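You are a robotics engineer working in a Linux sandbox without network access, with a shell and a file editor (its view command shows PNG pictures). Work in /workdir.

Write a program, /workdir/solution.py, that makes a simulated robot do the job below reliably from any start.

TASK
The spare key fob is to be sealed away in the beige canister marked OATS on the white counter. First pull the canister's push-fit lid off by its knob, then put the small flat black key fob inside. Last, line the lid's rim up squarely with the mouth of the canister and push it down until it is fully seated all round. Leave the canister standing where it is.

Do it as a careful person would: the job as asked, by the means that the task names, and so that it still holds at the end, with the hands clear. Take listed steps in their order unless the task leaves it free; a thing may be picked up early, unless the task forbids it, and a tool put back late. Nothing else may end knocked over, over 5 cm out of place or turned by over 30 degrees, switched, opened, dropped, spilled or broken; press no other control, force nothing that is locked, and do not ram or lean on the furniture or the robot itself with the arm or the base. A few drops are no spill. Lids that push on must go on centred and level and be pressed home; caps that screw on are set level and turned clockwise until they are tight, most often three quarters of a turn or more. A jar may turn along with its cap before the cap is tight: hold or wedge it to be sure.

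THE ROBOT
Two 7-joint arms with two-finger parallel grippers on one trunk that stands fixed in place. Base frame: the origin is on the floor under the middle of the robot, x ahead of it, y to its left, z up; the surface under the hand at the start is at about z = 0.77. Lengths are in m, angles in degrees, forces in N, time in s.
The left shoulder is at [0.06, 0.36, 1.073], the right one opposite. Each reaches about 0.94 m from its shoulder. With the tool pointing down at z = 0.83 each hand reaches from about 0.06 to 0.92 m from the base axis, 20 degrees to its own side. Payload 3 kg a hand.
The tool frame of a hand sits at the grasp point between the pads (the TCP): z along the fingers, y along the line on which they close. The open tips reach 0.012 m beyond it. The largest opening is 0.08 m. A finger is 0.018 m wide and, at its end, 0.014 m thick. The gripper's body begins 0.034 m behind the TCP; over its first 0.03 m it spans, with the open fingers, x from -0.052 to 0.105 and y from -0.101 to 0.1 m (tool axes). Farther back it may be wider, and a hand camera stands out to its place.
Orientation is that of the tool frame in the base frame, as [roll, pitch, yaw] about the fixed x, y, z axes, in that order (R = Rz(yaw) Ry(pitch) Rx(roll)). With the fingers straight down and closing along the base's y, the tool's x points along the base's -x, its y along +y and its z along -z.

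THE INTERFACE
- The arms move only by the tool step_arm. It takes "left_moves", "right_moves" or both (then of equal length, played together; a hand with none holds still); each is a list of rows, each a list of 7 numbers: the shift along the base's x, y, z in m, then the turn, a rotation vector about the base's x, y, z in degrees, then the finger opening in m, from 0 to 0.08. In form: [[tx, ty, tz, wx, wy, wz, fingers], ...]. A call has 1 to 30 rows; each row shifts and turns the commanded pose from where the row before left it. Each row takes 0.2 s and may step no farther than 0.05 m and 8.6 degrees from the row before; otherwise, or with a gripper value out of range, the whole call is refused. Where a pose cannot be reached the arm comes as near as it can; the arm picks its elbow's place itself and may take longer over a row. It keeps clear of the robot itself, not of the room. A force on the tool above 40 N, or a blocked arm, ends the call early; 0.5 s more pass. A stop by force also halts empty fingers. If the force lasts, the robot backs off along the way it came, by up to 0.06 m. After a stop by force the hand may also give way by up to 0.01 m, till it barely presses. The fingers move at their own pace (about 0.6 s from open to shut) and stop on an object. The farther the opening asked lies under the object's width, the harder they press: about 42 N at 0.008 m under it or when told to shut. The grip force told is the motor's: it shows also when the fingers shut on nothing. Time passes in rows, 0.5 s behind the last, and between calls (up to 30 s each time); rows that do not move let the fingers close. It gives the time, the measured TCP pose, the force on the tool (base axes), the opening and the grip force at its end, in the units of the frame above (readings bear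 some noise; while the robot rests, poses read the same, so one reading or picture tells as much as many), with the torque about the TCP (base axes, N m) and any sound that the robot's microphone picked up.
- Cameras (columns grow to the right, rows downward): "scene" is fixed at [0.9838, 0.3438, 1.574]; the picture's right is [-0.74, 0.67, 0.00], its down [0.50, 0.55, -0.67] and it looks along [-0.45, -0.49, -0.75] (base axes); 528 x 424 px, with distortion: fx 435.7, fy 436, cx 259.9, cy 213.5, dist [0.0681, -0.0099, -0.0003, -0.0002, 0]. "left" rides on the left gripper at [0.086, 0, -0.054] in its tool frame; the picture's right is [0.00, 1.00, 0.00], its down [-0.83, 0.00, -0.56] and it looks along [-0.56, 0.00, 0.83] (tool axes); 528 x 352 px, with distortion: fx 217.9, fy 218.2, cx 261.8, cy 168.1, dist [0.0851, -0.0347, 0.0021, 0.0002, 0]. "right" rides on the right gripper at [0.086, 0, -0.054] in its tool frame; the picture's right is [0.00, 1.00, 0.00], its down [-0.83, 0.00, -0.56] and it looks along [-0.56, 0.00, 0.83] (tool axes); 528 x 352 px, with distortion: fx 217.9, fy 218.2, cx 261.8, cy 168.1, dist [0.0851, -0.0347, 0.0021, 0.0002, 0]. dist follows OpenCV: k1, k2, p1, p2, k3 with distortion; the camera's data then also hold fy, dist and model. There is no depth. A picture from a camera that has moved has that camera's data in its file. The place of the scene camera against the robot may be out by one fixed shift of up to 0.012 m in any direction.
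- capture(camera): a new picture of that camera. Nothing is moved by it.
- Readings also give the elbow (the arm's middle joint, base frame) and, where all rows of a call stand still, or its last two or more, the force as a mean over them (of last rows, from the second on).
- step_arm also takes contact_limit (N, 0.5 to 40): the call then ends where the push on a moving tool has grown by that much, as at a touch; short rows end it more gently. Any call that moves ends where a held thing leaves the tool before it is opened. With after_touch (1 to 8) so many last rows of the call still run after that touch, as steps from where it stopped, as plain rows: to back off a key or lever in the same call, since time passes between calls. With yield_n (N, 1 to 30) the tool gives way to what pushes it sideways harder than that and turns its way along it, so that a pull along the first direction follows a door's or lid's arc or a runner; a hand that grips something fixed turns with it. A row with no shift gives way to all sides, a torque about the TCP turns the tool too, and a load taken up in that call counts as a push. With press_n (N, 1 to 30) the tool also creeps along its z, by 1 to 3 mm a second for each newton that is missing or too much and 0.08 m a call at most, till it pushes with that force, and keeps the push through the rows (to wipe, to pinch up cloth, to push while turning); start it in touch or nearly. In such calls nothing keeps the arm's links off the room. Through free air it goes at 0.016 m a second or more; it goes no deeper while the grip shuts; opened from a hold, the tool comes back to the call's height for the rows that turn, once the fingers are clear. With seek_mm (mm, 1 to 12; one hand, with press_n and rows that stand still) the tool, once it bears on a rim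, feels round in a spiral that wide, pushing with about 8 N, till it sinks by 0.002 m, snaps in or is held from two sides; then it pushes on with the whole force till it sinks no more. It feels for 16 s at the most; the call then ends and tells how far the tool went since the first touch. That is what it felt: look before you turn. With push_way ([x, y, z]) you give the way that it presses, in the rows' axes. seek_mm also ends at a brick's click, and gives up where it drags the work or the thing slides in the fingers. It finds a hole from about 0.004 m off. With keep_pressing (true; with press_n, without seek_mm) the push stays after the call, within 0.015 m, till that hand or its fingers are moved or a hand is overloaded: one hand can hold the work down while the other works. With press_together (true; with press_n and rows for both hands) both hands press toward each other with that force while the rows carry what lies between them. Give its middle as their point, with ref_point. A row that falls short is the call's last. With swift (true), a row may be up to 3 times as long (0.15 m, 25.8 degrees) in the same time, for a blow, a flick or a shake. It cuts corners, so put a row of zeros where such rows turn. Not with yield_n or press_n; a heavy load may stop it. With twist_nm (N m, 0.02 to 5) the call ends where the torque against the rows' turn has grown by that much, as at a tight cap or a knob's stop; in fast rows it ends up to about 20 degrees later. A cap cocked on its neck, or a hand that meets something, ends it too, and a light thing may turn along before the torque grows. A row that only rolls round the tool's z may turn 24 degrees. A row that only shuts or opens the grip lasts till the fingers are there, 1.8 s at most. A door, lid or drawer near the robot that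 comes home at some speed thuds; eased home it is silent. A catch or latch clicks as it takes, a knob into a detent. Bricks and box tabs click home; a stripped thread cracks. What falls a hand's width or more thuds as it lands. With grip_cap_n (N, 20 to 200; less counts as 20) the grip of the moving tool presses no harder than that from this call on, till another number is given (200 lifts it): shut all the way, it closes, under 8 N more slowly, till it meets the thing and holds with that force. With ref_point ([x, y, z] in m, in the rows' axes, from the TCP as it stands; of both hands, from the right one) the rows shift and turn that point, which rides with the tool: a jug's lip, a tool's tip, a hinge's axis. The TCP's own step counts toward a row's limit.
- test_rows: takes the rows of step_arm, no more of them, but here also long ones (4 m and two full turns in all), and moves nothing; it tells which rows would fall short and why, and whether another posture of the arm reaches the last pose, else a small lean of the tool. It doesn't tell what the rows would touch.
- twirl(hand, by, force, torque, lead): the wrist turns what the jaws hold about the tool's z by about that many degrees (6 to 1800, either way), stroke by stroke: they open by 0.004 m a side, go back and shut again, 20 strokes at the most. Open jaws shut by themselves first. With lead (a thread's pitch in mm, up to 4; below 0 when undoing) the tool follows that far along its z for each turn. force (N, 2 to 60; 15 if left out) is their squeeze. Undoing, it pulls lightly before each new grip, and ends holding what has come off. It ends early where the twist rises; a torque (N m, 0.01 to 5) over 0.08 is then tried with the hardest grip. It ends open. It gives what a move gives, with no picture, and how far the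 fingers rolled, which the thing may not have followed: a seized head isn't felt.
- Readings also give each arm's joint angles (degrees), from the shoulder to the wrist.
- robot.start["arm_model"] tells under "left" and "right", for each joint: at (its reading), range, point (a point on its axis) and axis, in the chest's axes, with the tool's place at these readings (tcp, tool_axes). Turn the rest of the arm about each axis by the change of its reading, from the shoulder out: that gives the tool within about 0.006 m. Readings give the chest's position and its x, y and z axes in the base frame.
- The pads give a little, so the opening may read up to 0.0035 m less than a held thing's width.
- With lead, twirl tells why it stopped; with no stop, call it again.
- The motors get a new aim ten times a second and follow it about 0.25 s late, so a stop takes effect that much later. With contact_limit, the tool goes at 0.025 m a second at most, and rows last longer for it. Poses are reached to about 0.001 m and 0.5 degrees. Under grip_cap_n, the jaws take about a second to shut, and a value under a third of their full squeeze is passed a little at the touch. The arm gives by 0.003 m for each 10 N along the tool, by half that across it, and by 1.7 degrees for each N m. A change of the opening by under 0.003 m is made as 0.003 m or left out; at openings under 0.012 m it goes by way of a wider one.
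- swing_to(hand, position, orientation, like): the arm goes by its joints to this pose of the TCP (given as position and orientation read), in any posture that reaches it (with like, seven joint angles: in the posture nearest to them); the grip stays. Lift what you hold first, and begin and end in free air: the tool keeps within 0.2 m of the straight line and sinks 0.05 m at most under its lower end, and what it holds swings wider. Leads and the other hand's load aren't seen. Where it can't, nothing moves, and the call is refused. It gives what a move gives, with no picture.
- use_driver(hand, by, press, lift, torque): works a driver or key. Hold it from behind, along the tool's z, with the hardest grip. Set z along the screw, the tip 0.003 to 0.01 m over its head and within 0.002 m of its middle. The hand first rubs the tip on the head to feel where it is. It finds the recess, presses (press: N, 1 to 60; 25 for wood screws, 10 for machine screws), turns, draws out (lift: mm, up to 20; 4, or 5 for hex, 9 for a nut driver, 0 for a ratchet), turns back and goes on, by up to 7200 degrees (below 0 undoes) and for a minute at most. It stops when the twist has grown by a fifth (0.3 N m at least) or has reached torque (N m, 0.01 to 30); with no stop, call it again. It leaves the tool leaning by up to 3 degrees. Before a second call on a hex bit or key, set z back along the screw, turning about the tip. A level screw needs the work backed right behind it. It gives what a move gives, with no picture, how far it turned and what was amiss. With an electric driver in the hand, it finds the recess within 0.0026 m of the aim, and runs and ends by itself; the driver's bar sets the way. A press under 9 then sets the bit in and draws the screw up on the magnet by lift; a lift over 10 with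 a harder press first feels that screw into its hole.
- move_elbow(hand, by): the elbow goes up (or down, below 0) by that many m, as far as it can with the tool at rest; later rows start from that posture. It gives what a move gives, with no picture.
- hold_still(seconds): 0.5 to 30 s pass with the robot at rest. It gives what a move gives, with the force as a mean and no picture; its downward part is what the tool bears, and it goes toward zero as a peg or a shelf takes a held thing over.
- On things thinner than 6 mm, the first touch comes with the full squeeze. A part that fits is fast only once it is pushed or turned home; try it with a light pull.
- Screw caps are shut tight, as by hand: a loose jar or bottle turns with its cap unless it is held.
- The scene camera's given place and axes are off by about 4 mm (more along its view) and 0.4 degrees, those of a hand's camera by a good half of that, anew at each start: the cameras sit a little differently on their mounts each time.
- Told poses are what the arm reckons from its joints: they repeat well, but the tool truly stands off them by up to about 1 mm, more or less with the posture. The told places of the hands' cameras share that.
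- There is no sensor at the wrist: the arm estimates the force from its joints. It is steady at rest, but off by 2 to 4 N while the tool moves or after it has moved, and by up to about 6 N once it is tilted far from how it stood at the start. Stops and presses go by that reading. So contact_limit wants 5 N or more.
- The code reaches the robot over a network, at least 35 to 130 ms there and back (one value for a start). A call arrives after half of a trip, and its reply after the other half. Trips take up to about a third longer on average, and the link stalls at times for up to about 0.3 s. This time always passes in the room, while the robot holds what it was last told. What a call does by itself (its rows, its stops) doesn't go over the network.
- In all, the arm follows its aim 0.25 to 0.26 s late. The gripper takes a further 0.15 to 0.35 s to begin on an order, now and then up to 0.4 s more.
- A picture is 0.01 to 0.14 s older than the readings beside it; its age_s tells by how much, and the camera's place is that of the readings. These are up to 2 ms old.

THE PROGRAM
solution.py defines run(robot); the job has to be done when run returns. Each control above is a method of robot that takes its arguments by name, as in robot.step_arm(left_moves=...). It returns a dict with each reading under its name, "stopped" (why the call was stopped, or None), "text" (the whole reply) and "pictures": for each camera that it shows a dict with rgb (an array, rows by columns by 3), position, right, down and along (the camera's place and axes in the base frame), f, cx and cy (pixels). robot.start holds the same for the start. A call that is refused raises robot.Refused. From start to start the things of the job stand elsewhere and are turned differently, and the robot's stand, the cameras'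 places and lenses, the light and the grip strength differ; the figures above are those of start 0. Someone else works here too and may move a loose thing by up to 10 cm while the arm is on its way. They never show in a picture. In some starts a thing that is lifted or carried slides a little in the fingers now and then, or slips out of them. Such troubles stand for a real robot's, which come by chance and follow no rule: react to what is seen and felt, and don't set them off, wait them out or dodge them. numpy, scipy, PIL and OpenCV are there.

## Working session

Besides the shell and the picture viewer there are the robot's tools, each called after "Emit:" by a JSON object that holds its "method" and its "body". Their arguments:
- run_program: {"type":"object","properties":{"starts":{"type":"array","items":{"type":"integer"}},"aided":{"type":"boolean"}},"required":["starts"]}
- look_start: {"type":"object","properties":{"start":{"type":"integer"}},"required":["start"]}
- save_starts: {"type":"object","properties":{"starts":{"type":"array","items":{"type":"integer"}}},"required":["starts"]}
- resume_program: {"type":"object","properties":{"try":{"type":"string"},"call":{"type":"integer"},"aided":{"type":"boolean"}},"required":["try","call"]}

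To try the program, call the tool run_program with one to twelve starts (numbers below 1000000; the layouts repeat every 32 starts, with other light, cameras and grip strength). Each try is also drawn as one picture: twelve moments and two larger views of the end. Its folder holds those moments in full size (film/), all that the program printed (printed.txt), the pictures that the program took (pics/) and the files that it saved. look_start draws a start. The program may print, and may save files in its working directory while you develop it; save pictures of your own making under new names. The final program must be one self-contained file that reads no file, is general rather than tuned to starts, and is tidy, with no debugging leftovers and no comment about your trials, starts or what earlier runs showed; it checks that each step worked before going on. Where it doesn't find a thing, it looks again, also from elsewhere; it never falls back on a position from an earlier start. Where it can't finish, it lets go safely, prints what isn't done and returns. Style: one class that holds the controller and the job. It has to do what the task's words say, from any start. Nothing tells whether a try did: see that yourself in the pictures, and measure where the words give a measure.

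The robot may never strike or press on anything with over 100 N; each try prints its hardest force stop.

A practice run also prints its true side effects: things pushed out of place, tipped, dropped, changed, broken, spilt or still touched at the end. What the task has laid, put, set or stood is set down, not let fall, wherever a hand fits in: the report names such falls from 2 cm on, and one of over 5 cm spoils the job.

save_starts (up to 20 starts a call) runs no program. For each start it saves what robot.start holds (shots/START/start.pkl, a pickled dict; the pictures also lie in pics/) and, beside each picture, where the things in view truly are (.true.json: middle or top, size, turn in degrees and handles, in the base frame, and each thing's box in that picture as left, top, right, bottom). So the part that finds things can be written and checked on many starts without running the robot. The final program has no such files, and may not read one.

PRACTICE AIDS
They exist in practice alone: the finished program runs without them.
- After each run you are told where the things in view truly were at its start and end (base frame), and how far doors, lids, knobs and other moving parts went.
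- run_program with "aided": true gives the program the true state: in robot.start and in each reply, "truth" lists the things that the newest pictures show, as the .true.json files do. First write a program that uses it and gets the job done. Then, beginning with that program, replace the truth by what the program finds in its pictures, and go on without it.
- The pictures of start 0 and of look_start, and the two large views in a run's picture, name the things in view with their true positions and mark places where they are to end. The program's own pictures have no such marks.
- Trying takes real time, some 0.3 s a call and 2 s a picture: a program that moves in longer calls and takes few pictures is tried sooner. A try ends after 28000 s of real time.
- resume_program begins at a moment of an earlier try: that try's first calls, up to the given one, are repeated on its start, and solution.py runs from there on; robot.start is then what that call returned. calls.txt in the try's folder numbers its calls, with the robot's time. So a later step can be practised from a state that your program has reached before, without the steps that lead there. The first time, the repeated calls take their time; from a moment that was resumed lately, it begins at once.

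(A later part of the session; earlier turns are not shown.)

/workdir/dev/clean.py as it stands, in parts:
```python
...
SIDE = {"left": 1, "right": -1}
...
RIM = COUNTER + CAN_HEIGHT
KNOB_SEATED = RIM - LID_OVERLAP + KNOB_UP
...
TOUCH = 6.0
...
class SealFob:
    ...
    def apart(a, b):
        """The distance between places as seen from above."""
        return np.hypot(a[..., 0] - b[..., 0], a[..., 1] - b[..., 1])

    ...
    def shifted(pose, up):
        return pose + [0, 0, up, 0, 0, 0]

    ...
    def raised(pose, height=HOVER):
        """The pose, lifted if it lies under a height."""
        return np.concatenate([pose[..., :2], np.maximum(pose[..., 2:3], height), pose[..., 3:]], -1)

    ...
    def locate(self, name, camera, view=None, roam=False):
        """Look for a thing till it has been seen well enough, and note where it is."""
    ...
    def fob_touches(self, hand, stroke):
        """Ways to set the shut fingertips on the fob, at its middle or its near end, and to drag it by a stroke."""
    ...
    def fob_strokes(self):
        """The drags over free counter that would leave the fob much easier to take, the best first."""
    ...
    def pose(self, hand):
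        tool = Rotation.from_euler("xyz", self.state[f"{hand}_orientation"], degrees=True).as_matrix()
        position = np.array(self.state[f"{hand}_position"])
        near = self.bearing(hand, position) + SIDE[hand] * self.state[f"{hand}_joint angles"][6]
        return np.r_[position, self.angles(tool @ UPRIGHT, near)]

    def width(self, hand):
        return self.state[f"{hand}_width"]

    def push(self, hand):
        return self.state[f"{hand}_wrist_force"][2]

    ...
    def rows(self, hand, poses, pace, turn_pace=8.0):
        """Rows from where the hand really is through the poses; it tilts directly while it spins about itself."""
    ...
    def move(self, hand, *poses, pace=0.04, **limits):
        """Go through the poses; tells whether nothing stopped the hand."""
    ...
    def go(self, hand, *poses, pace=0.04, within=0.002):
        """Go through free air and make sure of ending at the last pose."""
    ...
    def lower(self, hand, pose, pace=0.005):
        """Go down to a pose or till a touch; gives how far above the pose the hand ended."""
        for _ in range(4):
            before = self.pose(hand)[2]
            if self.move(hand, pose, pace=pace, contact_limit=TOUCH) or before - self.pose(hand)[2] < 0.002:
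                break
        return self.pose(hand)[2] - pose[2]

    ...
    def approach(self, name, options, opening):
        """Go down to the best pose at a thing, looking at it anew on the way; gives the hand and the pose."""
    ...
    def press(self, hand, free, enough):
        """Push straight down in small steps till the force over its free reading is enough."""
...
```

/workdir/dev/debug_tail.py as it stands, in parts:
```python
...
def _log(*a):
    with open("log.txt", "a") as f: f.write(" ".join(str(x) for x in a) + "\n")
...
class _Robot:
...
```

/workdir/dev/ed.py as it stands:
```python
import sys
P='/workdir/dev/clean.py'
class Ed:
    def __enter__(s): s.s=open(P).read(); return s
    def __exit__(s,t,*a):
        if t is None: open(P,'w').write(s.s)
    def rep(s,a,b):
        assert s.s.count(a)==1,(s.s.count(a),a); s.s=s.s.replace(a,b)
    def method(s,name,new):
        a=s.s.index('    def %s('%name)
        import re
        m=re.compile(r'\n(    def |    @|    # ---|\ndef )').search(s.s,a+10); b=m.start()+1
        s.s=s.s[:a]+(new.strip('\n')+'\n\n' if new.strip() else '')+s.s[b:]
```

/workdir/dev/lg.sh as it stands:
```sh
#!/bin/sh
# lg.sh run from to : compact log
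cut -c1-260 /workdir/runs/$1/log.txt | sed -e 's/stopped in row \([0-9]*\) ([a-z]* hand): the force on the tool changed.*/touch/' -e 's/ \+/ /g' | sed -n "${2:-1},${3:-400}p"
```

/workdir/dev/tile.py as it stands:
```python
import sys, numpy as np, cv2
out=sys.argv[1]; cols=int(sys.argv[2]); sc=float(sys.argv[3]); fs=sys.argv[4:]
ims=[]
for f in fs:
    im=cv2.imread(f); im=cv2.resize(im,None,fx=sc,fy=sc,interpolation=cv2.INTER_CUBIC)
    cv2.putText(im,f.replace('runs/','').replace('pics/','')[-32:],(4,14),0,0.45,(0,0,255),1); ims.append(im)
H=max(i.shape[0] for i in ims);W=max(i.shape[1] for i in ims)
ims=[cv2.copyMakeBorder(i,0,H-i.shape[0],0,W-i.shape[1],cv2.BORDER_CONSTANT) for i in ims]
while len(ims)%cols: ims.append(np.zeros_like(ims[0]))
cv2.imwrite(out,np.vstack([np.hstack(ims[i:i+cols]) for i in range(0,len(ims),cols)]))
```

```bash
cd /workdir; dev/lg.sh 015_start42 28 75 | cut -c1-200 | grep -v capture
```

```text
19 31s r 2 c [0.5380 -0.1401 0.8115|12.3 -0.5 0.3] F [-0.4, 0.2, 1.5] w 0.019 q7 17.6 STOP touch
20 32s r 1 [0.5380 -0.1401 0.8115|12.3 -0.5 0.3] F [-0.2, 0.3, 1.1] w 0.0251 q7 17.6 c(0.717 -0.092 0.837 t0) l(0.537 -0.139 0.792 t0) k(0.711 0.052 0.776 t0)
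21 34s r 9 [0.5381 -0.1400 0.9890|12.3 -0.5 0.3] F [0.2, 0.8, 0.4] w 0.0251 q7 12.4 c(0.717 -0.092 0.837 t0) l(0.537 -0.139 0.792 t0) k(0.711 0.052 0.776 t0)
 see lid lying right [0.5386 -0.1408 0.8080|0.0 -0.4 0.0] 265/265 err mm [ 1.6 -1.8 -1. ]
 strokes [[0.02, 0.04], [0.06, 0.06]]
 CHOOSE reach the fob {'left': 0.21, 'right': 1.21}
23 52s r 8 [0.4812 -0.3591 1.2002|24.6 -0.0 -0.0] F [0.0, 0.8, 0.8] w 0.0251 q7 -23.3 c(0.717 -0.092 0.837 t0) l(0.537 -0.139 0.792 t0) k(0.711 0.052 0.776 t0)
 -> left [0.7121 0.0514 0.7940|-45.3 0.0 0.0] [ 0.638 -20. ]
25 56s l 11 [0.7120 0.0515 0.9892|-45.1 -0.2 -0.2] F [-1.2, 0.8, 0.8] w 0.0 q7 -17.9 c(0.717 -0.092 0.837 t0) l(0.537 -0.139 0.792 t0) k(0.711 0.052 0.776 t0)
 see fob flat left [0.7112 0.0484 0.7760|-3.0 0.0 0.0] 154/154 err mm [ 0.2 -3.6 -0. ]
27 63s l 30 c [0.7119 0.0482 0.8424|-45.6 0.3 0.2] F [-0.6, -1.4, 1.5] w 0.0 q7 -17.2 c(0.717 -0.092 0.837 t0) l(0.537 -0.139 0.792 t0) k(0.757 0.092 0.776 t0)
28 64s l 6 c [0.7116 0.0472 0.8134|-45.6 0.3 0.2] F [1.0, -0.2, 1.8] w 0.0 q7 -17.0 c(0.717 -0.092 0.837 t0) l(0.537 -0.139 0.792 t0) k(0.757 0.092 0.776 t0)
 see fob flat left [0.7575 0.0910 0.7753|-2.0 -0.0 -0.0] 304/304 err mm [ 0.5 -1. -0.7]
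 CHOOSE reach the fob {'left': 0.13, 'right': 2.42}
 -> left [0.7575 0.0910 0.7940|-21.1 0.0 0.0] [0.663 0. ]
31 70s l 8 [0.7581 0.0909 0.9899|-21.2 -0.1 0.0] F [-1.1, -1.6, 1.1] w 0.0 q7 0.5 c(0.717 -0.092 0.837 t0) l(0.537 -0.139 0.792 t0) k(0.757 0.092 0.776 t0)
 see fob flat left [0.7582 0.0905 0.7760|-1.9 0.0 0.0] 154/154 err mm [ 1.2 -1.5 0. ]
33 76s l 30 c [0.7582 0.0907 0.8402|-21.1 -0.2 -0.1] F [-0.3, -0.5, 1.9] w 0.0 q7 0.7 c(0.717 -0.092 0.837 t0) l(0.537 -0.139 0.792 t0) k(0.757 0.092 0.776 t0)
34 78s l 6 c [0.7584 0.0905 0.8101|-20.6 -0.2 -0.1] F [-0.2, -1.1, 1.4] w 0.0 q7 1.2 c(0.717 -0.092 0.837 t0) l(0.537 -0.139 0.792 t0) k(0.757 0.092 0.776 t0)
 see fob flat left [0.7579 0.0910 0.7751|-2.4 0.0 -0.0] 215/215 err mm [ 0.9 -1. -0.9]
36 80s l 4 c [0.7581 0.0909 0.7944|-21.6 0.3 0.1] F [-0.1, -1.1, 1.4] w 0.0 q7 0.5 c(0.717 -0.092 0.837 t0) l(0.537 -0.139 0.792 t0) k(0.757 0.092 0.776 t0)
 see fob flat left [0.7581 0.0909 0.7750|-2.7 0.0 -0.0] 186/186 err mm [ 1.1 -1.1 -1. ]
38 81s l 3 c [0.7586 0.0911 0.7944|-21.6 -0.1 -0.1] F [0.6, -1.0, 1.8] w 0.0 q7 0.3 STOP touch
39 82s l 1 [0.7581 0.0908 0.7944|-21.6 -0.0 -0.0] F [-0.4, -0.4, 5.5] w 0.0 q7 0.4 c(0.717 -0.092 0.837 t0) l(0.537 -0.139 0.792 t0) k(0.757 0.092 0.776 t0)
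40 83s l 1 [0.7583 0.0909 0.7944|-21.6 -0.0 -0.1] F [-0.5, -1.5, 6.8] w 0.0 q7 0.3 c(0.717 -0.092 0.837 t0) l(0.537 -0.139 0.792 t0) k(0.757 0.092 0.776 t0)
41 83s l 1 [0.7586 0.0909 0.7944|-21.6 0.1 -0.1] F [0.6, -1.4, 9.4] w 0.0 q7 0.3 c(0.717 -0.092 0.837 t0) l(0.537 -0.139 0.792 t0) k(0.758 0.092 0.776 t0)
42 86s l 8 [0.7738 0.1267 0.7941|-21.6 -0.0 -0.1] F [-3.0, -0.4, 9.4] w 0.0 q7 -2.8 c(0.717 -0.092 0.837 t0) l(0.537 -0.139 0.792 t0) k(0.773 0.128 0.776 t0)
43 90s l 20 [0.7731 0.1283 0.9851|-21.6 -0.2 -0.1] F [0.5, -0.1, -0.7] w 0.0 q7 -2.9 c(0.717 -0.092 0.837 t0) l(0.537 -0.139 0.792 t0) k(0.772 0.129 0.776 t0)
44 91s l 1 [0.7734 0.1268 0.9907|-21.6 -0.1 -0.1] F [0.6, 0.8, 0.2] w 0.0 q7 -2.8 c(0.717 -0.092 0.837 t0) l(0.537 -0.139 0.792 t0) k(0.772 0.129 0.776 t0)
 see fob flat left [0.7724 0.1271 0.7760|-2.0 0.0 0.0] 154/154 err mm [ 0.4 -1.9 0. ]
 strokes []
 CHOOSE reach the fob {'left': 0.97, 'right': 4.45}
 -> left [0.7724 0.1271 0.7840|-2.0 0.0 0.0] [ 0.667 16.122]
47 94s l 4 [0.7733 0.1272 0.9897|-2.1 0.2 -0.0] F [1.1, -0.6, 1.2] w 0.0798 q7 15.7 c(0.717 -0.092 0.837 t0) l(0.537 -0.139 0.792 t0) k(0.772 0.129 0.776 t0)
 see fob flat left [0.7727 0.1280 0.7761|-2.1 0.0 -0.0] 155/155 err mm [ 0.7 -1. 0.1]
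49 100s l 30 c [0.7726 0.1269 0.8396|-2.2 0.2 0.0] F [0.4, 0.3, 1.3] w 0.0798 q7 15.6 c(0.717 -0.092 0.837 t0) l(0.537 -0.139 0.792 t0) k(0.772 0.129 0.776 t0)
50 102s l 6 c [0.7724 0.1266 0.8102|-2.2 -0.2 -0.0] F [1.5, -0.9, 3.0] w 0.0798 q7 15.6 c(0.717 -0.092 0.837 t0) l(0.537 -0.139 0.792 t0) k(0.772 0.129 0.776 t0)
 see fob flat left [0.7729 0.1283 0.7751|-2.2 -0.0 -0.0] 298/298 err mm [ 0.9 -0.7 -0.9]
52 104s l 6 c [0.7733 0.1286 0.7831|-2.2 -0.2 -0.0] F [0.3, -0.1, 2.0] w 0.0798 q7 15.4 c(0.717 -0.092 0.837 t0) l(0.537 -0.139 0.792 t0) k(0.772 0.129 0.776 t0)
```

```bash
cd /workdir; for s in 31 53; do grep -n -B2 -A1 TROUBLE runs/015_start$s/log.txt | cut -c1-330 | sed -e 's/ \+/ /g' -e 's/stopped in row.*one//'; done; grep -E "CHOOSE|->|strokes" runs/015_start53/log.txt runs/015_start20/log.txt runs/015_start28/log.txt| cut -d: -f2-
```

```text
78-53 89s r 6 [0.4744 -0.2681 0.8272|12.5 -0.1 0.1] F [-2.5, 0.1, -1.8] w 0.0195 q7 4.2 c(0.646 -0.214 0.837 t0) l(0.475 -0.268 0.800 t0) k(0.646 -0.214 0.780 t0)
79-54 90s r 9 [0.4748 -0.2677 0.8968|12.5 -0.0 0.1] F [-2.1, -1.0, -1.1] w 0.0 q7 -0.8 STOP  c(0.646 -0.214 0.837 t0) l(0.472 -0.267 0.792 t0) k(0.646 -0.214 0.780 t0)
80:TROUBLE RuntimeError: the lid slipped from the fingers ['run', 'close_canister', 'seat_lid', 'take_lid', 'take', 'go', 'move', 'read']
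81-55 92s r 0 [0.4747 -0.2679 0.8966|12.5 -0.1 0.0] F [-0.8, 0.5, -0.5] w 0.0 q7 -0.8 c(0.646 -0.214 0.837 t0) l(0.472 -0.267 0.792 t0) k(0.646 -0.214 0.780 t0)
--
99-67 110s r 6 [0.4725 -0.2668 0.8272|22.6 -0.0 0.0] F [-1.3, -1.3, -1.8] w 0.0192 q7 -6.6 c(0.646 -0.214 0.837 t0) l(0.473 -0.267 0.808 t0) k(0.646 -0.214 0.780 t0)
100-68 111s r 9 [0.4719 -0.2668 0.8874|23.1 -0.3 -0.1] F [-1.0, -2.4, -1.4] w 0.0 q7 -10.4 STOP  c(0.646 -0.214 0.837 t0) l(0.467 -0.251 0.792 t0) k(0.646 -0.214 0.780 t0)
101:TROUBLE RuntimeError: the lid slipped from the fingers ['run', 'close_canister', 'seat_lid', 'take_lid', 'take', 'go', 'move', 'read']
102-69 113s r 0 [0.4720 -0.2668 0.8873|23.1 -0.3 -0.1] F [-1.1, -2.4, -1.2] w 0.0 q7 -10.4 c(0.646 -0.214 0.837 t0) l(0.467 -0.251 0.792 t0) k(0.646 -0.214 0.780 t0)
48-33 68s l 6 [0.9032 0.1225 0.8019|-161.1 -39.0 -0.0] F [3.3, 1.2, -1.1] w 0.0342 q7 -119.7 c(0.769 -0.069 0.837 t0) l(0.616 -0.123 0.792 t0) k(0.902 0.122 0.793 t0)
49-34 70s l 10 [0.9030 0.1216 0.8783|-160.7 -39.1 -0.1] F [3.7, 0.9, -1.7] w 0.0 q7 -121.0 STOP  c(0.769 -0.069 0.837 t0) l(0.616 -0.123 0.792 t0) k(0.901 0.121 0.776 t0)
50:TROUBLE RuntimeError: the fob slipped from the fingers ['run', 'put_fob_in', 'take', 'go', 'move', 'read']
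51-35 71s r 0 [0.4792 -0.3597 1.1995|24.9 -0.0 -0.1] F [1.2, -1.0, -0.4] w 0.0254 q7 -20.6 c(0.769 -0.069 0.837 t0) l(0.616 -0.123 0.792 t0) k(0.901 0.121 0.776 t0)
  CHOOSE reach the lid {'left': 1.93, 'right': 1.4}
    -> right [0.7679 -0.0697 0.9334|-7.7 8.0 0.0] [ 0.655 33.499]
  CHOOSE set the lid down {'right': 3.51}
    -> right [0.6178 -0.1238 0.8125|-22.7 8.6 0.0] [ 0.503 58.952]
  strokes []
  CHOOSE reach the fob {'left': 8.5, 'right': inf}
    -> left [0.8984 0.1222 0.7873|-160.5 -39.0 0.0] [   0.713 -111.624]
  strokes []
  CHOOSE reach the fob {'left': 8.16, 'right': inf}
    -> left [0.9007 0.1243 0.7873|-162.6 -39.0 0.0] [   0.712 -114.221]
  CHOOSE reach the canister {'left': 2.33}
    -> left [0.7625 -0.0654 0.8857|-21.2 12.0 0.0] [ 0.693 11.857]
  CHOOSE reach the lid {'left': 1.56, 'right': 0.88}
    -> right [0.6163 -0.1266 0.8119|22.8 0.0 0.0] [ 0.518 -0.   ]
  CHOOSE bring the lid to the canister {'right': 2.55}
    -> right [0.7702 -0.0696 0.9332|-7.5 0.4 3.5] [ 0.675 27.709]
  CHOOSE reach the lid {'left': 2.56, 'right': 1.36}
    -> right [0.7815 -0.1056 0.9330|-60.6 0.0 0.0] [ 0.68 80.  ]
  CHOOSE set the lid down {'right': 1.44}
    -> right [0.6029 -0.1402 0.8125|-45.1 -0.1 0.0] [ 0.501 66.969]
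  strokes [[-0.08, 0.0], [-0.12, -0.05], [-0.07, -0.03], [-0.04, 0.02]]
  CHOOSE reach the fob {'left': 2.47, 'right': inf}
    -> left [0.8750 0.0719 0.8002|1.0 20.0 -20.0] [0.71  0.933]
  strokes []
  CHOOSE reach the fob {'left': 4.74, 'right': 10.63}
    -> left [0.7945 0.0792 0.7845|-100.4 3.0 0.0] [  0.701 -81.864]
  CHOOSE reach the canister {'left': 3.08}
    -> left [0.7793 -0.1045 0.8950|-32.8 24.0 0.0] [0.692 0.008]
  CHOOSE reach the lid {'left': 1.98, 'right': 0.68}
    -> right [0.6020 -0.1398 0.8117|22.1 0.0 0.0] [ 0.5 -0. ]
  CHOOSE bring the lid to the canister {'right': 1.73}
    -> right [0.7803 -0.1052 0.9325|-67.9 -0.1 0.1] [ 0.679 87.321]
  CHOOSE reach the lid {'left': 0.67, 'right': 0.6}
    -> right [0.6114 -0.0851 0.9328|26.5 0.0 0.0] [ 0.532 -0.   ]
  CHOOSE set the lid down {'right': 3.2}
    -> right [0.7301 -0.2202 0.8118|26.3 0.0 -0.3] [  0.599 -14.116]
  strokes []
  CHOOSE reach the fob {'left': 0.07, 'right': inf}
    -> left [0.7990 0.1774 0.7840|-15.8 0.0 0.0] [ 0.678 -1.898]
  CHOOSE reach the fob {'left': 1.18, 'right': inf}
    -> left [0.8728 0.2336 0.7860|-14.6 15.0 0.0] [ 0.693 -7.647]
  CHOOSE reach the fob {'left': 1.1, 'right': inf}
    -> left [0.8660 0.2313 0.7857|-14.0 12.0 0.0] [ 0.695 -6.128]
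  CHOOSE reach the canister {'left': 0.05}
    -> left [0.6113 -0.0841 0.8788|-18.9 0.0 0.0] [ 0.62  19.991]
  CHOOSE reach the lid {'left': inf, 'right': 1.09}
    -> right [0.7307 -0.2202 0.8113|31.8 0.0 0.0] [  0.6 -20. ]
  CHOOSE bring the lid to the canister {'right': 0.53}
    -> right [0.6112 -0.0849 0.9329|31.8 -0.2 0.3] [ 0.533 -5.582]
```

```bash
cd /workdir; grep -B8 -A1 TROUBLE runs/013_start21/log.txt | cut -c1-330 | sed -e 's/ \+/ /g' | tail -12; grep -h "left the tool" runs/0*/log.txt | sed -e 's/ \+/ /g' -e 's/F \[.*\] w/w/' -e 's/: the held.*one//' | cut -c1-200
```

```text
 see fob flat left [0.8833 0.1716 0.7745|18.5 0.0 0.0] 318/318 err mm [-0.7 1.6 -1.5]
48 176s l 5 c [0.8838 0.1713 0.7873|-161.3 -26.9 0.0] F [1.8, 2.7, 0.5] w 0.0798 q7 -137.9 c(0.769 -0.069 0.837 t0) l(0.618 -0.123 0.792 t0) k(0.884 0.170 0.776 t0)
49 capture left
 see fob flat left [0.8833 0.1714 0.7741|18.5 0.0 -0.0] 385/385 err mm [-0.7 1.4 -1.9]
50 178s l 3 c [0.8838 0.1707 0.7846|-161.3 -27.1 0.0] F [3.6, 2.7, 4.0] w 0.0794 q7 -137.7 c(0.769 -0.069 0.837 t0) l(0.618 -0.123 0.792 t0) k(0.884 0.170 0.776 t0)
51 179s l 1 [0.8835 0.1709 0.7846|-161.4 -27.4 0.0] F [2.4, 3.1, 4.8] w 0.0343 q7 -137.5 c(0.769 -0.069 0.837 t0) l(0.618 -0.123 0.792 t0) k(0.884 0.171 0.776 t0)
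52 181s l 6 [0.8833 0.1719 0.7993|-161.5 -26.7 -0.2] F [1.0, 3.3, -1.1] w 0.0343 q7 -138.3 c(0.769 -0.069 0.837 t0) l(0.618 -0.123 0.792 t0) k(0.884 0.172 0.791 t1)
53 184s l 10 [0.8834 0.1709 0.9904|-161.5 -26.8 0.0] F [1.2, 2.4, 0.3] w 0.0 q7 -142.6 STOP stopped in row 10 (left hand): the held thing left the tool; the commanded pose is now the measured one ['heard: thud'] c(0.769 -0.069 0.837 t0) l(0.618 -0.123 0.792 t0) k(0.879 0.169 0.776 t0)
TROUBLE RuntimeError: the fob slipped from the fingers ['run', 'put_fob_in', 'take', 'go', 'move', 'read']
54 185s r 0 [0.4796 -0.3592 1.1996|25.1 0.1 0.0] F [-0.2, 0.0, 1.8] w 0.0255 q7 -26.3 c(0.769 -0.069 0.837 t0) l(0.618 -0.123 0.792 t0) k(0.879 0.169 0.776 t0)
33 59s l 6 [0.7110 0.0482 0.7973|-93.4 -0.1 0.1] w 0.0393 q7 -66.9 STOP stopped in row 6 (left hand) c(0.717 -0.092 0.837 t0) l(0.535 -0.141 0.792 t0) k(0.708 0.052 0.776 t0)
TROUBLE RuntimeError: the left hand was stopped: stopped in row 6 (left hand) ['run', 'put_fob_in', 'take', 'go']
51 91s l 10 [0.7084 0.0491 0.8955|-94.3 0.4 0.1] w 0.0 q7 -67.4 STOP stopped in row 6 (left hand) c(0.717 -0.092 0.837 t0) l(0.535 -0.141 0.792 t0) k(0.718 0.040 0.776 t0)
33 64s l 10 [0.8778 0.0808 0.8733|109.8 -45.1 0.1] w 0.0 q7 98.5 STOP stopped in row 4 (left hand) c(0.781 -0.105 0.837 t0) l(0.602 -0.139 0.792 t0) k(0.880 0.076 0.776 t0)
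54 100s l 10 [0.8812 0.0890 0.8685|113.8 -41.9 0.2] w 0.0 q7 103.6 STOP stopped in row 4 (left hand) c(0.781 -0.105 0.837 t0) l(0.602 -0.139 0.792 t0) k(0.892 0.092 0.776 t0)
230 349s l 10 c [0.8948 0.1045 0.7971|125.6 -45.2 -0.8] w 0.0 q7 103.6 STOP stopped in row 10 (left hand) c(0.781 -0.105 0.837 t0) l(0.602 -0.139 0.792 t0) k(0.911 0.103 0.776 t0)
34 60s l 10 [0.9013 0.1246 0.8686|-161.4 -38.9 0.1] w 0.0 q7 -123.0 STOP stopped in row 4 (left hand) c(0.769 -0.069 0.837 t0) l(0.619 -0.124 0.792 t0) k(0.907 0.117 0.776 t0)
55 97s l 10 [0.9070 0.1192 0.8972|-161.7 -42.0 0.3] w 0.0 q7 -120.8 STOP stopped in row 6 (left hand) c(0.769 -0.069 0.837 t0) l(0.619 -0.124 0.792 t0) k(0.914 0.122 0.776 t0)
153 199s l 30 c [0.9051 0.1307 0.8904|-163.4 -39.0 0.0] w 0.0243 q7 -123.9 STOP stopped in row 21 (left hand) ['heard: thud'] c(0.760 -0.133 0.837 t0) l(0.586 -0.154 0.792 t0) k(0.907 0.129 0.777 t2)
186 252s l 10 [0.9051 0.1281 0.8059|-169.9 -35.8 0.0] w 0.0 q7 -133.8 STOP stopped in row 1 (left hand) c(0.760 -0.133 0.837 t0) l(0.586 -0.154 0.792 t0) k(0.907 0.125 0.776 t0)
269 367s l 10 [0.9045 0.1210 0.8736|-170.5 -36.0 0.1] w 0.0 q7 -134.0 STOP stopped in row 4 (left hand) c(0.760 -0.133 0.837 t0) l(0.586 -0.154 0.792 t0) k(0.911 0.120 0.776 t0)
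53 184s l 10 [0.8834 0.1709 0.9904|-161.5 -26.8 0.0] w 0.0 q7 -142.6 STOP stopped in row 10 (left hand) ['heard: thud'] c(0.769 -0.069 0.837 t0) l(0.618 -0.123 0.792 t0) k(0.879 0.169 0.776 t0)
32 53s r 6 [0.7916 -0.0056 0.7990|34.6 6.3 -0.2] w 0.0242 q7 -6.2 STOP stopped in row 6 (right hand) c(0.726 -0.165 0.837 t0) l(0.554 -0.189 0.792 t0) k(0.791 -0.006 0.776 t0)
34 57s r 10 [0.7856 -0.0178 0.8854|-22.6 14.9 0.2] w 0.0 q7 61.1 STOP stopped in row 5 (right hand) c(0.670 -0.157 0.837 t0) l(0.474 -0.251 0.792 t0) k(0.784 -0.015 0.776 t0)
55 94s r 6 [0.5699 -0.1085 0.8261|26.5 -0.1 -0.2] w 0.0 q7 6.6 STOP stopped in row 6 (right hand) c(0.699 -0.025 0.837 t0) l(0.570 -0.108 0.792 t0) k(0.700 -0.026 0.780 t0)
36 60s l 10 [0.8154 0.0471 0.8836|-17.3 11.8 -0.1] w 0.0 q7 6.7 STOP stopped in row 5 (left hand) c(0.655 -0.134 0.837 t0) l(0.473 -0.188 0.792 t0) k(0.804 0.047 0.776 t0)
54 90s r 9 [0.4748 -0.2677 0.8968|12.5 -0.0 0.1] w 0.0 q7 -0.8 STOP stopped in row 4 (right hand) c(0.646 -0.214 0.837 t0) l(0.472 -0.267 0.792 t0) k(0.646 -0.214 0.780 t0)
68 111s r 9 [0.4719 -0.2668 0.8874|23.1 -0.3 -0.1] w 0.0 q7 -10.4 STOP stopped in row 4 (right hand) c(0.646 -0.214 0.837 t0) l(0.467 -0.251 0.792 t0) k(0.646 -0.214 0.780 t0)
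34 70s l 10 [0.9030 0.1216 0.8783|-160.7 -39.1 -0.1] w 0.0 q7 -121.0 STOP stopped in row 5 (left hand) c(0.769 -0.069 0.837 t0) l(0.616 -0.123 0.792 t0) k(0.901 0.121 0.776 t0)
```

```bash
cd /workdir/dev; cat > e2.py <<'EOF'
from ed import Ed
with Ed() as e:
    e.method("drag_fob", '''
    def drag_fob(self):
        """Where the fob lies too far off or too near the canister, drag it with a fingertip; tells if it had to."""
        for stroke in self.fob_strokes()[:8]:
            if any(np.isfinite(self.fob_touches(hand, stroke)[1].min()) for hand in SIDE):
                break
        else:
            return False
        planned_from = self.things["fob"]
        hand, touch = self.approach("fob", lambda: {hand: self.fob_touches(hand, stroke) for hand in SIDE}, 0)
        if self.apart(self.things["fob"], planned_from) < 0.015:
            free = self.push(hand)
            self.lower(hand, self.shifted(touch, -0.005), pace=0.002)
            self.press(hand, free, lambda: TOUCH)
            self.move(hand, self.pose(hand) + stroke, pace=0.005)
            self.things["fob"] = self.things["fob"] + stroke
        self.go(hand, self.raised(self.pose(hand)), pace=0.01, within=0.004)
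        self.locate("fob", hand)
        return True
''')
EOF
python e2.py
cat > fault_tail.py <<'EOF'

# ======================================================================= practice only: let a held thing fall
_FAULTS = __FAULTS__
_base_getattr = _Robot.__getattr__
def _faulty(s, name):
    call = _base_getattr(s, name)
    if name != "step_arm": return call
    def step(**k):
        j = s.job; d = s.__dict__
        if "fault" not in d:
            key = "%.2f" % abs(s.start["left_position"][0] * 100)
            import os
            d["fault"] = _FAULTS[int(abs(s.start["left_position"][0] * 1e4) + abs(s.start["right_position"][1] * 1e4)) % len(_FAULTS)]; d["lifts"] = {}; d["was"] = None
            _log("FAULT", d["fault"])
        if j.held is not None and j.held is not d["was"]:
            d["was"] = j.held; d["lifts"][j.held.name] = d["lifts"].get(j.held.name, 0) + 1
        f = d["fault"]
        if f and j.held is not None and j.held.name == f[0] and d["lifts"][f[0]] == f[1]:
            key = j.held.hand + "_moves"; rows = k.get(key, []); p = j.pose(j.held.hand)[:3].copy(); can = j.things["canister"]
            for i, r in enumerate(rows):
                p += r[:3]; away = np.hypot(*(p[:2] - can[:2]))
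                hit = {"up": p[2] > KNOB_SEATED + f[3], "out": away > f[3], "in": away < f[3] and p[2] > RIM}[f[2]]
                if hit:
                    d["fault"] = None
                    call(**{key: rows[:i + 1]}); w = j.width(j.held.hand)
                    call(**{key: [[0] * 6 + [min(w + 0.02, 0.08)]] * 4})
                    rep = dict(call(**{key: [[0, 0, 0.03, 0, 0, 0, min(w + 0.02, 0.08)]]})); rep["stopped"] = "left the tool"; _log("DROPPED at", p.round(3), "away %.3f" % away); return rep
        return call(**k)
    return step
_Robot.__getattr__ = _faulty
EOF
cat > mkf.sh <<'EOF'
#!/bin/sh
cd /workdir/dev
cat clean.py debug_tail.py > ../solution.py; sed "s/__FAULTS__/$1/" fault_tail.py >> ../solution.py; python -m py_compile ../solution.py
EOF
chmod +x mkf.sh; ./mkf.sh '[("lid",1,"up",.016),("lid",1,"up",.05),("lid",1,"out",.01),("lid",1,"out",.03),("lid",1,"out",.05),("lid",1,"out",.075),("lid",1,"out",.11),("lid",2,"in",.1),("lid",2,"in",.06),("lid",2,"in",.03),("fob",1,"in",.07)]'; tail -32 ../solution.py | head -4
```

```text
    r = _Robot(robot); j = _Job(r); r.job = j; t = _time.process_time()
    j.run(); _log("mount", {h: np.round(m * 1000, 1).tolist() for h, m in j.mount.items()}); print("calls", r.n, "sim", j.state["time_s"], "cpu %.0f" % (_time.process_time() - t))

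# ======================================================================= practice only: let a held thing fall
```

Emit:
{"method": "run_program", "body": {"starts": [32,33,35,36,37,38,39,40,41,43,44,46], "aided": true}}

```text
start 32: the program ran to its end; ended at 312 s after 207 calls; force stops 0; side effects: none; picture: runs/016_start32/film.png
truly, at the start (base frame, m): canister middle [0.685, -0.117, 0.837], turned 92.0 degrees; key fob middle [0.807, 0.055, 0.776], turned 108.0 degrees; lid middle [0.685, -0.117, 0.913], turned 92.0 degrees; plant stake middle [0.545, -0.361, 0.772], turned -132.0 degrees; power bank middle [0.644, -0.452, 0.778], turned -133.0 degrees
truly, at the end (base frame, m): canister middle [0.682, -0.118, 0.837], turned 92.0 degrees; plant stake middle [0.545, -0.361, 0.772], turned -132.0 degrees
truly, parts that move: litter bin lid turns from 0 (shut) to 80 (open) degrees: -0 at the start, -0 to -0 on the way, -0 at the end; litter bin clasp turns from 0 (shut) to 80 (open) degrees: -0 at the start, -0 to -0 on the way, -0 at the end
Trouble: the lid slipped from the fingers.
Trouble: the lid is not to be seen.
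Trouble: the lid is not to be seen.
Trouble: the lid is not to be seen.
Trouble: the lid is not to be seen.
Trouble: the lid is not to be seen.
Trouble: the lid is not to be seen.
Trouble: the lid is not to be seen.
Not done: the lid is not pressed home.
calls 207 sim 312.4 cpu 18

start 33: the program ran to its end; ended at 178 s after 114 calls; force stops 0; side effects: none; picture: runs/016_start33/film.png
truly, at the start (base frame, m): canister middle [0.581, -0.134, 0.837], turned -123.0 degrees; key fob middle [0.657, 0.025, 0.776], turned 152.0 degrees; lid middle [0.581, -0.134, 0.913], turned -123.0 degrees; power bank middle [0.573, -0.382, 0.778], turned -133.0 degrees; plant stake middle [0.474, -0.29, 0.772], turned -132.0 degrees; trash bag box middle [0.704, -0.562, 0.842], turned -139.0 degrees; paper towel roll middle [0.863, -0.24, 0.918], turned -135.0 degrees; pack of folded trash bags middle [0.704, -0.562, 0.828], turned -139.0 degrees; paper towel stand middle [0.863, -0.24, 0.95], turned -95.0 degrees
truly, at the end (base frame, m): canister middle [0.582, -0.136, 0.837], turned -124.0 degrees; lid middle [0.582, -0.136, 0.912], turned -106.0 degrees; power bank middle [0.573, -0.382, 0.778], turned -133.0 degrees; plant stake middle [0.474, -0.29, 0.772], turned -132.0 degrees
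truly, parts that move: litter bin lid turns from 0 (shut) to 80 (open) degrees: -0 at the start, -0 to -0 on the way, -0 at the end; litter bin clasp turns from 0 (shut) to 80 (open) degrees: -0 at the start, -0 to -0 on the way, -0 at the end
Trouble: the fob slipped from the fingers.
Done: the fob is in the canister and the lid is pressed home.
calls 114 sim 178.0 cpu 11

start 35: the program ran to its end; ended at 260 s after 191 calls; force stops 0; side effects: none; picture: runs/016_start35/film.png
truly, at the start (base frame, m): canister middle [0.595, -0.124, 0.837], turned 167.0 degrees; key fob middle [0.672, 0.045, 0.776], turned 32.0 degrees; lid middle [0.595, -0.124, 0.913], turned 167.0 degrees; plant stake middle [0.474, -0.29, 0.772], turned -132.0 degrees
truly, at the end (base frame, m): canister middle [0.592, -0.12, 0.837], turned 167.0 degrees; power bank middle [0.573, -0.382, 0.778], turned -133.0 degrees; plant stake middle [0.474, -0.29, 0.772], turned -132.0 degrees
truly, parts that move: litter bin lid turns from 0 (shut) to 80 (open) degrees: -0 at the start, -0 to -0 on the way, -0 at the end
Trouble: the lid slipped from the fingers.
Trouble: the hand met something on its way to the lid.
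Trouble: the hand met something on its way to the lid.
Trouble: the hand met something on its way to the lid.
Trouble: the hand met something on its way to the lid.
Trouble: the hand met something on its way to the lid.
Trouble: the hand met something on its way to the lid.
Trouble: the hand met something on its way to the lid.
Trouble: the hand met something on its way to the lid.
Not done: the lid is not pressed home.
calls 191 sim 259.7 cpu 18

start 36: the program ran to its end; ended at 155 s after 109 calls; force stops 0; side effects: none; picture: runs/016_start36/film.png
truly, at the start (base frame, m): canister middle [0.651, -0.197, 0.837], turned -166.0 degrees; key fob middle [0.743, 0.025, 0.776], turned -13.0 degrees; lid middle [0.651, -0.197, 0.913], turned -166.0 degrees; plant stake middle [0.509, -0.325, 0.772], turned -132.0 degrees; power bank middle [0.608, -0.417, 0.778], turned -133.0 degrees; paper towel roll middle [0.898, -0.276, 0.918], turned -135.0 degrees
truly, at the end (base frame, m): canister middle [0.651, -0.196, 0.837], turned -166.0 degrees; key fob middle [0.651, -0.195, 0.78], turned 15.0 degrees; lid middle [0.652, -0.196, 0.912], turned 119.0 degrees; plant stake middle [0.509, -0.325, 0.772], turned -132.0 degrees; power bank middle [0.608, -0.417, 0.778], turned -133.0 degrees
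truly, parts that move: litter bin lid turns from 0 (shut) to 80 (open) degrees: -0 at the start, -0 to -0 on the way, -0 at the end
Trouble: the fob slipped from the fingers.
Done: the fob is in the canister and the lid is pressed home.
calls 109 sim 154.9 cpu 10

start 37: the program ran to its end; ended at 213 s after 153 calls; force stops 0; side effects: none; picture: runs/016_start37/film.png
truly, at the start (base frame, m): canister middle [0.546, -0.181, 0.837], turned 129.0 degrees; key fob middle [0.697, 0.01, 0.776], turned -111.0 degrees; lid middle [0.546, -0.181, 0.913], turned 129.0 degrees; plant stake middle [0.509, -0.325, 0.772], turned -132.0 degrees
truly, at the end (base frame, m): canister middle [0.544, -0.18, 0.837], turned 129.0 degrees; key fob middle [0.697, 0.01, 0.776], turned -111.0 degrees; plant stake middle [0.509, -0.325, 0.772], turned -132.0 degrees; power bank middle [0.608, -0.417, 0.778], turned -133.0 degrees
Trouble: the lid slipped from the fingers.
Trouble: the lid is not to be seen.
Trouble: the lid is not to be seen.
Trouble: the lid is not to be seen.
Trouble: the lid is not to be seen.
Trouble: the lid is not to be seen.
Trouble: the lid is not to be seen.
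Trouble: the lid is not to be seen.
Not done: the lid is not off; the fob is not in the canister; the lid is not pressed home.
calls 153 sim 213.0 cpu 13

start 38: the program ran to its end; ended at 167 s after 112 calls; force stops 0; side effects: none; picture: runs/016_start38/film.png
truly, at the start (base frame, m): canister middle [0.654, -0.179, 0.837], turned 43.0 degrees; key fob middle [0.758, 0.058, 0.776], turned 84.0 degrees; lid middle [0.654, -0.179, 0.913], turned 43.0 degrees; power bank middle [0.644, -0.382, 0.778], turned -133.0 degrees; plant stake middle [0.545, -0.29, 0.772], turned -132.0 degrees; trash bag box middle [0.774, -0.562, 0.842], turned -139.0 degrees; pack of folded trash bags middle [0.774, -0.562, 0.828], turned -139.0 degrees; paper towel roll middle [0.933, -0.24, 0.918], turned -135.0 degrees
truly, at the end (base frame, m): canister middle [0.655, -0.179, 0.837], turned 42.0 degrees; lid middle [0.655, -0.179, 0.913], turned 46.0 degrees; plant stake middle [0.545, -0.29, 0.772], turned -132.0 degrees
truly, parts that move: litter bin lid turns from 0 (shut) to 80 (open) degrees: -0 at the start, -0 to -0 on the way, -0 at the end
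Trouble: the lid slipped from the fingers.
Trouble: the lid slipped from the fingers.
Done: the fob is in the canister and the lid is pressed home.
calls 112 sim 167.1 cpu 9

start 39: the program ran to its end; ended at 213 s after 143 calls; force stops 0; side effects: none; picture: runs/016_start39/film.png
truly, at the start (base frame, m): canister middle [0.655, -0.134, 0.837], turned -58.0 degrees; key fob middle [0.813, 0.048, 0.776], turned 162.0 degrees; lid middle [0.655, -0.134, 0.913], turned -58.0 degrees; power bank middle [0.608, -0.346, 0.778], turned -133.0 degrees; trash bag box middle [0.739, -0.527, 0.842], turned -139.0 degrees
truly, at the end (base frame, m): canister middle [0.657, -0.134, 0.837], turned -58.0 degrees; lid middle [0.657, -0.134, 0.912], turned -87.0 degrees; power bank middle [0.608, -0.346, 0.778], turned -133.0 degrees; plant stake middle [0.509, -0.255, 0.772], turned -132.0 degrees
truly, parts that move: litter bin lid turns from 0 (shut) to 80 (open) degrees: -0 at the start, -0 to -0 on the way, -0 at the end
Trouble: the fob slipped from the fingers.
Trouble: the lid slipped from the fingers.
Trouble: the lid slipped from the fingers.
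Done: the fob is in the canister and the lid is pressed home.
calls 143 sim 213.2 cpu 11

start 40: the program ran to its end; ended at 127 s after 101 calls; force stops 0; side effects: none; picture: runs/016_start40/film.png
truly, at the start (base frame, m): canister middle [0.704, -0.082, 0.837], turned -124.0 degrees; key fob middle [0.86, 0.16, 0.776], turned -70.0 degrees; lid middle [0.704, -0.082, 0.913], turned -124.0 degrees; plant stake middle [0.545, -0.29, 0.772], turned -132.0 degrees; power bank middle [0.644, -0.382, 0.778], turned -133.0 degrees; paper towel roll middle [0.933, -0.24, 0.918], turned -135.0 degrees; paper towel stand middle [0.933, -0.24, 0.95], turned -95.0 degrees
truly, at the end (base frame, m): canister middle [0.704, -0.082, 0.837], turned -124.0 degrees; key fob middle [0.701, -0.081, 0.78], turned -37.0 degrees; plant stake middle [0.545, -0.29, 0.772], turned -132.0 degrees
truly, parts that move: litter bin lid turns from 0 (shut) to 80 (open) degrees: -0 at the start, -0 to -0 on the way, -0 at the end; litter bin clasp turns from 0 (shut) to 80 (open) degrees: -0 at the start, -0 to -0 on the way, -0 at the end
Trouble: the lid slipped from the fingers.
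Done: the fob is in the canister and the lid is pressed home.
calls 101 sim 127.2 cpu 7

start 41: the program ran to its end; ended at 345 s after 215 calls; force stops 0; side effects: none; picture: runs/016_start41/film.png
truly, at the start (base frame, m): canister middle [0.664, -0.121, 0.837], turned -5.0 degrees; key fob middle [0.737, 0.024, 0.776], turned 155.0 degrees; lid middle [0.664, -0.121, 0.913], turned -5.0 degrees
truly, at the end (base frame, m): canister middle [0.664, -0.121, 0.837], turned -4.0 degrees; key fob middle [0.663, -0.119, 0.78], turned 139.0 degrees; plant stake middle [0.544, -0.29, 0.772], turned -132.0 degrees
truly, parts that move: litter bin lid turns from 0 (shut) to 80 (open) degrees: -0 at the start, -0 to -0 on the way, -0 at the end
Trouble: the lid slipped from the fingers.
Trouble: the lid is not to be seen.
Trouble: the lid is not to be seen.
Trouble: the lid is not to be seen.
Trouble: the lid is not to be seen.
Trouble: the lid is not to be seen.
Trouble: the lid is not to be seen.
Trouble: the lid is not to be seen.
Not done: the lid is not pressed home.
calls 215 sim 345.2 cpu 30

start 43: the program ran to its end; ended at 125 s after 93 calls; force stops 0; side effects: none; picture: runs/016_start43/film.png
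truly, at the start (base frame, m): canister middle [0.767, -0.188, 0.837], turned -125.0 degrees; key fob middle [0.724, -0.059, 0.776], turned -90.0 degrees; plant stake middle [0.545, -0.361, 0.772], turned -132.0 degrees; lid middle [0.767, -0.188, 0.913], turned -125.0 degrees; power bank middle [0.644, -0.452, 0.778], turned -133.0 degrees
truly, at the end (base frame, m): canister middle [0.767, -0.188, 0.837], turned -125.0 degrees; key fob middle [0.768, -0.186, 0.78], turned -31.0 degrees; plant stake middle [0.545, -0.361, 0.772], turned -132.0 degrees; lid middle [0.767, -0.188, 0.912], turned -126.0 degrees
truly, parts that move: litter bin lid turns from 0 (shut) to 80 (open) degrees: -0 at the start, -0 to -0 on the way, -0 at the end
Trouble: the lid slipped from the fingers.
Done: the fob is in the canister and the lid is pressed home.
calls 93 sim 124.8 cpu 7

start 44: the program ran to its end; ended at 199 s after 152 calls; force stops 0; side effects: chair canister/cap on the floor; picture: runs/016_start44/film.png
truly, at the start (base frame, m): canister middle [0.726, -0.165, 0.837], turned 11.0 degrees; key fob middle [0.791, -0.006, 0.776], turned 45.0 degrees; lid middle [0.726, -0.165, 0.913], turned 11.0 degrees; plant stake middle [0.509, -0.325, 0.772], turned -132.0 degrees
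truly, at the end (base frame, m): canister middle [0.728, -0.164, 0.837], turned 11.0 degrees; key fob middle [0.791, -0.006, 0.776], turned 45.0 degrees; plant stake middle [0.509, -0.325, 0.772], turned -132.0 degrees; power bank middle [0.608, -0.417, 0.778], turned -133.0 degrees
Trouble: the lid slipped from the fingers.
Trouble: the lid is not to be seen.
Trouble: the lid is not to be seen.
Trouble: the lid is not to be seen.
Trouble: the lid is not to be seen.
Trouble: the lid is not to be seen.
Trouble: the lid is not to be seen.
Trouble: the lid is not to be seen.
Not done: the lid is not off; the fob is not in the canister; the lid is not pressed home.
calls 152 sim 199.1 cpu 12

start 46: the program ran to its end; ended at 206 s after 148 calls; force stops 0; side effects: none; picture: runs/016_start46/film.png
truly, at the start (base frame, m): canister middle [0.795, -0.107, 0.837], turned -178.0 degrees; key fob middle [0.875, 0.124, 0.776], turned 135.0 degrees; lid middle [0.795, -0.107, 0.913], turned -178.0 degrees
truly, at the end (base frame, m): canister middle [0.796, -0.107, 0.837], turned -178.0 degrees; key fob middle [0.875, 0.124, 0.776], turned 135.0 degrees; lid middle [0.59, -0.232, 0.793], turned 6.0 degrees; plant stake middle [0.58, -0.325, 0.772], turned -132.0 degrees
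Trouble: the lid slipped from the fingers.
Trouble: the lid is not to be seen.
Trouble: the lid is not to be seen.
Trouble: the lid is not to be seen.
Trouble: the lid is not to be seen.
Trouble: the lid is not to be seen.
Trouble: the lid is not to be seen.
Trouble: the lid is not to be seen.
Not done: the lid is not off; the fob is not in the canister; the lid is not pressed home.
calls 148 sim 205.7 cpu 14
```

```bash
cd /workdir; for d in runs/016_*; do echo "$(basename $d) $(grep -h FAULT $d/log.txt) $(grep -h DROPPED $d/log.txt) => $(grep -A6 DROPPED $d/log.txt | grep -o 'c([^)]*).*' | tail -1)"; done; ls runs/016_start32/film | tail -3; python dev/tile.py t.png 3 0.8 $(for s in 32 35 37 41 44 46; do ls runs/016_start$s/pics/*scene.png | tail -1; done); ls -la t.png dev/t.png
```

```text
016_start32 FAULT ('lid', 2, 'in', 0.03) DROPPED at [ 0.684 -0.142  0.99 ] away 0.023 => c(0.682 -0.118 0.837 t0) l(0.696 -0.352 0.792 t180) k(0.682 -0.121 0.780 t0)
016_start33 FAULT ('fob', 1, 'in', 0.07)  => 
016_start35 FAULT ('lid', 1, 'out', 0.075) DROPPED at [ 0.632 -0.191  0.99 ] away 0.076 => c(0.592 -0.120 0.837 t0) l(0.775 -0.390 0.792 t0) k(0.672 0.045 0.776 t0)
016_start36 FAULT ('fob', 1, 'in', 0.07)  => 
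016_start37 FAULT ('lid', 1, 'out', 0.05) DROPPED at [ 0.611 -0.212  0.99 ] away 0.072 => c(0.544 -0.180 0.837 t0) l(0.766 -0.293 0.793 t149) k(0.697 0.010 0.776 t0)
016_start38 FAULT ('lid', 1, 'out', 0.11) DROPPED at [ 0.743 -0.094  0.99 ] away 0.123 => c(0.654 -0.179 0.837 t0) l(0.744 -0.071 0.792 t0) k(0.758 0.058 0.776 t0)
016_start39 FAULT ('lid', 2, 'in', 0.06)  => 
016_start40 FAULT ('lid', 1, 'out', 0.01) DROPPED at [ 0.686 -0.095  0.991] away 0.023 => c(0.704 -0.082 0.837 t0) l(0.451 -0.302 0.792 t0) k(0.860 0.160 0.776 t0)
016_start41 FAULT ('lid', 2, 'in', 0.03) DROPPED at [ 0.677 -0.14   0.99 ] away 0.023 => c(0.664 -0.121 0.837 t0) l(0.740 -0.306 0.792 t180) k(0.663 -0.119 0.780 t0)
016_start43 FAULT ('lid', 1, 'out', 0.11) DROPPED at [ 0.649 -0.211  0.99 ] away 0.120 => c(0.766 -0.188 0.837 t0) l(0.648 -0.211 0.792 t0) k(0.724 -0.059 0.776 t0)
016_start44 FAULT ('lid', 1, 'out', 0.03) DROPPED at [ 0.682 -0.166  0.99 ] away 0.044 => c(0.728 -0.164 0.837 t0) l(0.681 -0.168 0.969 t0) k(0.791 -0.006 0.776 t0)
016_start46 FAULT ('lid', 1, 'out', 0.05) DROPPED at [ 0.733 -0.136  0.99 ] away 0.068 => c(0.796 -0.107 0.837 t0) l(0.589 -0.230 0.793 t149) k(0.875 0.124 0.776 t0)
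09_232s.png
10_260s.png
11_312s.png
-rw-r--r-- 1 agent agent  709411 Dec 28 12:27 dev/t.png
-rw-r--r-- 1 agent agent 1405105 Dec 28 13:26 t.png
```

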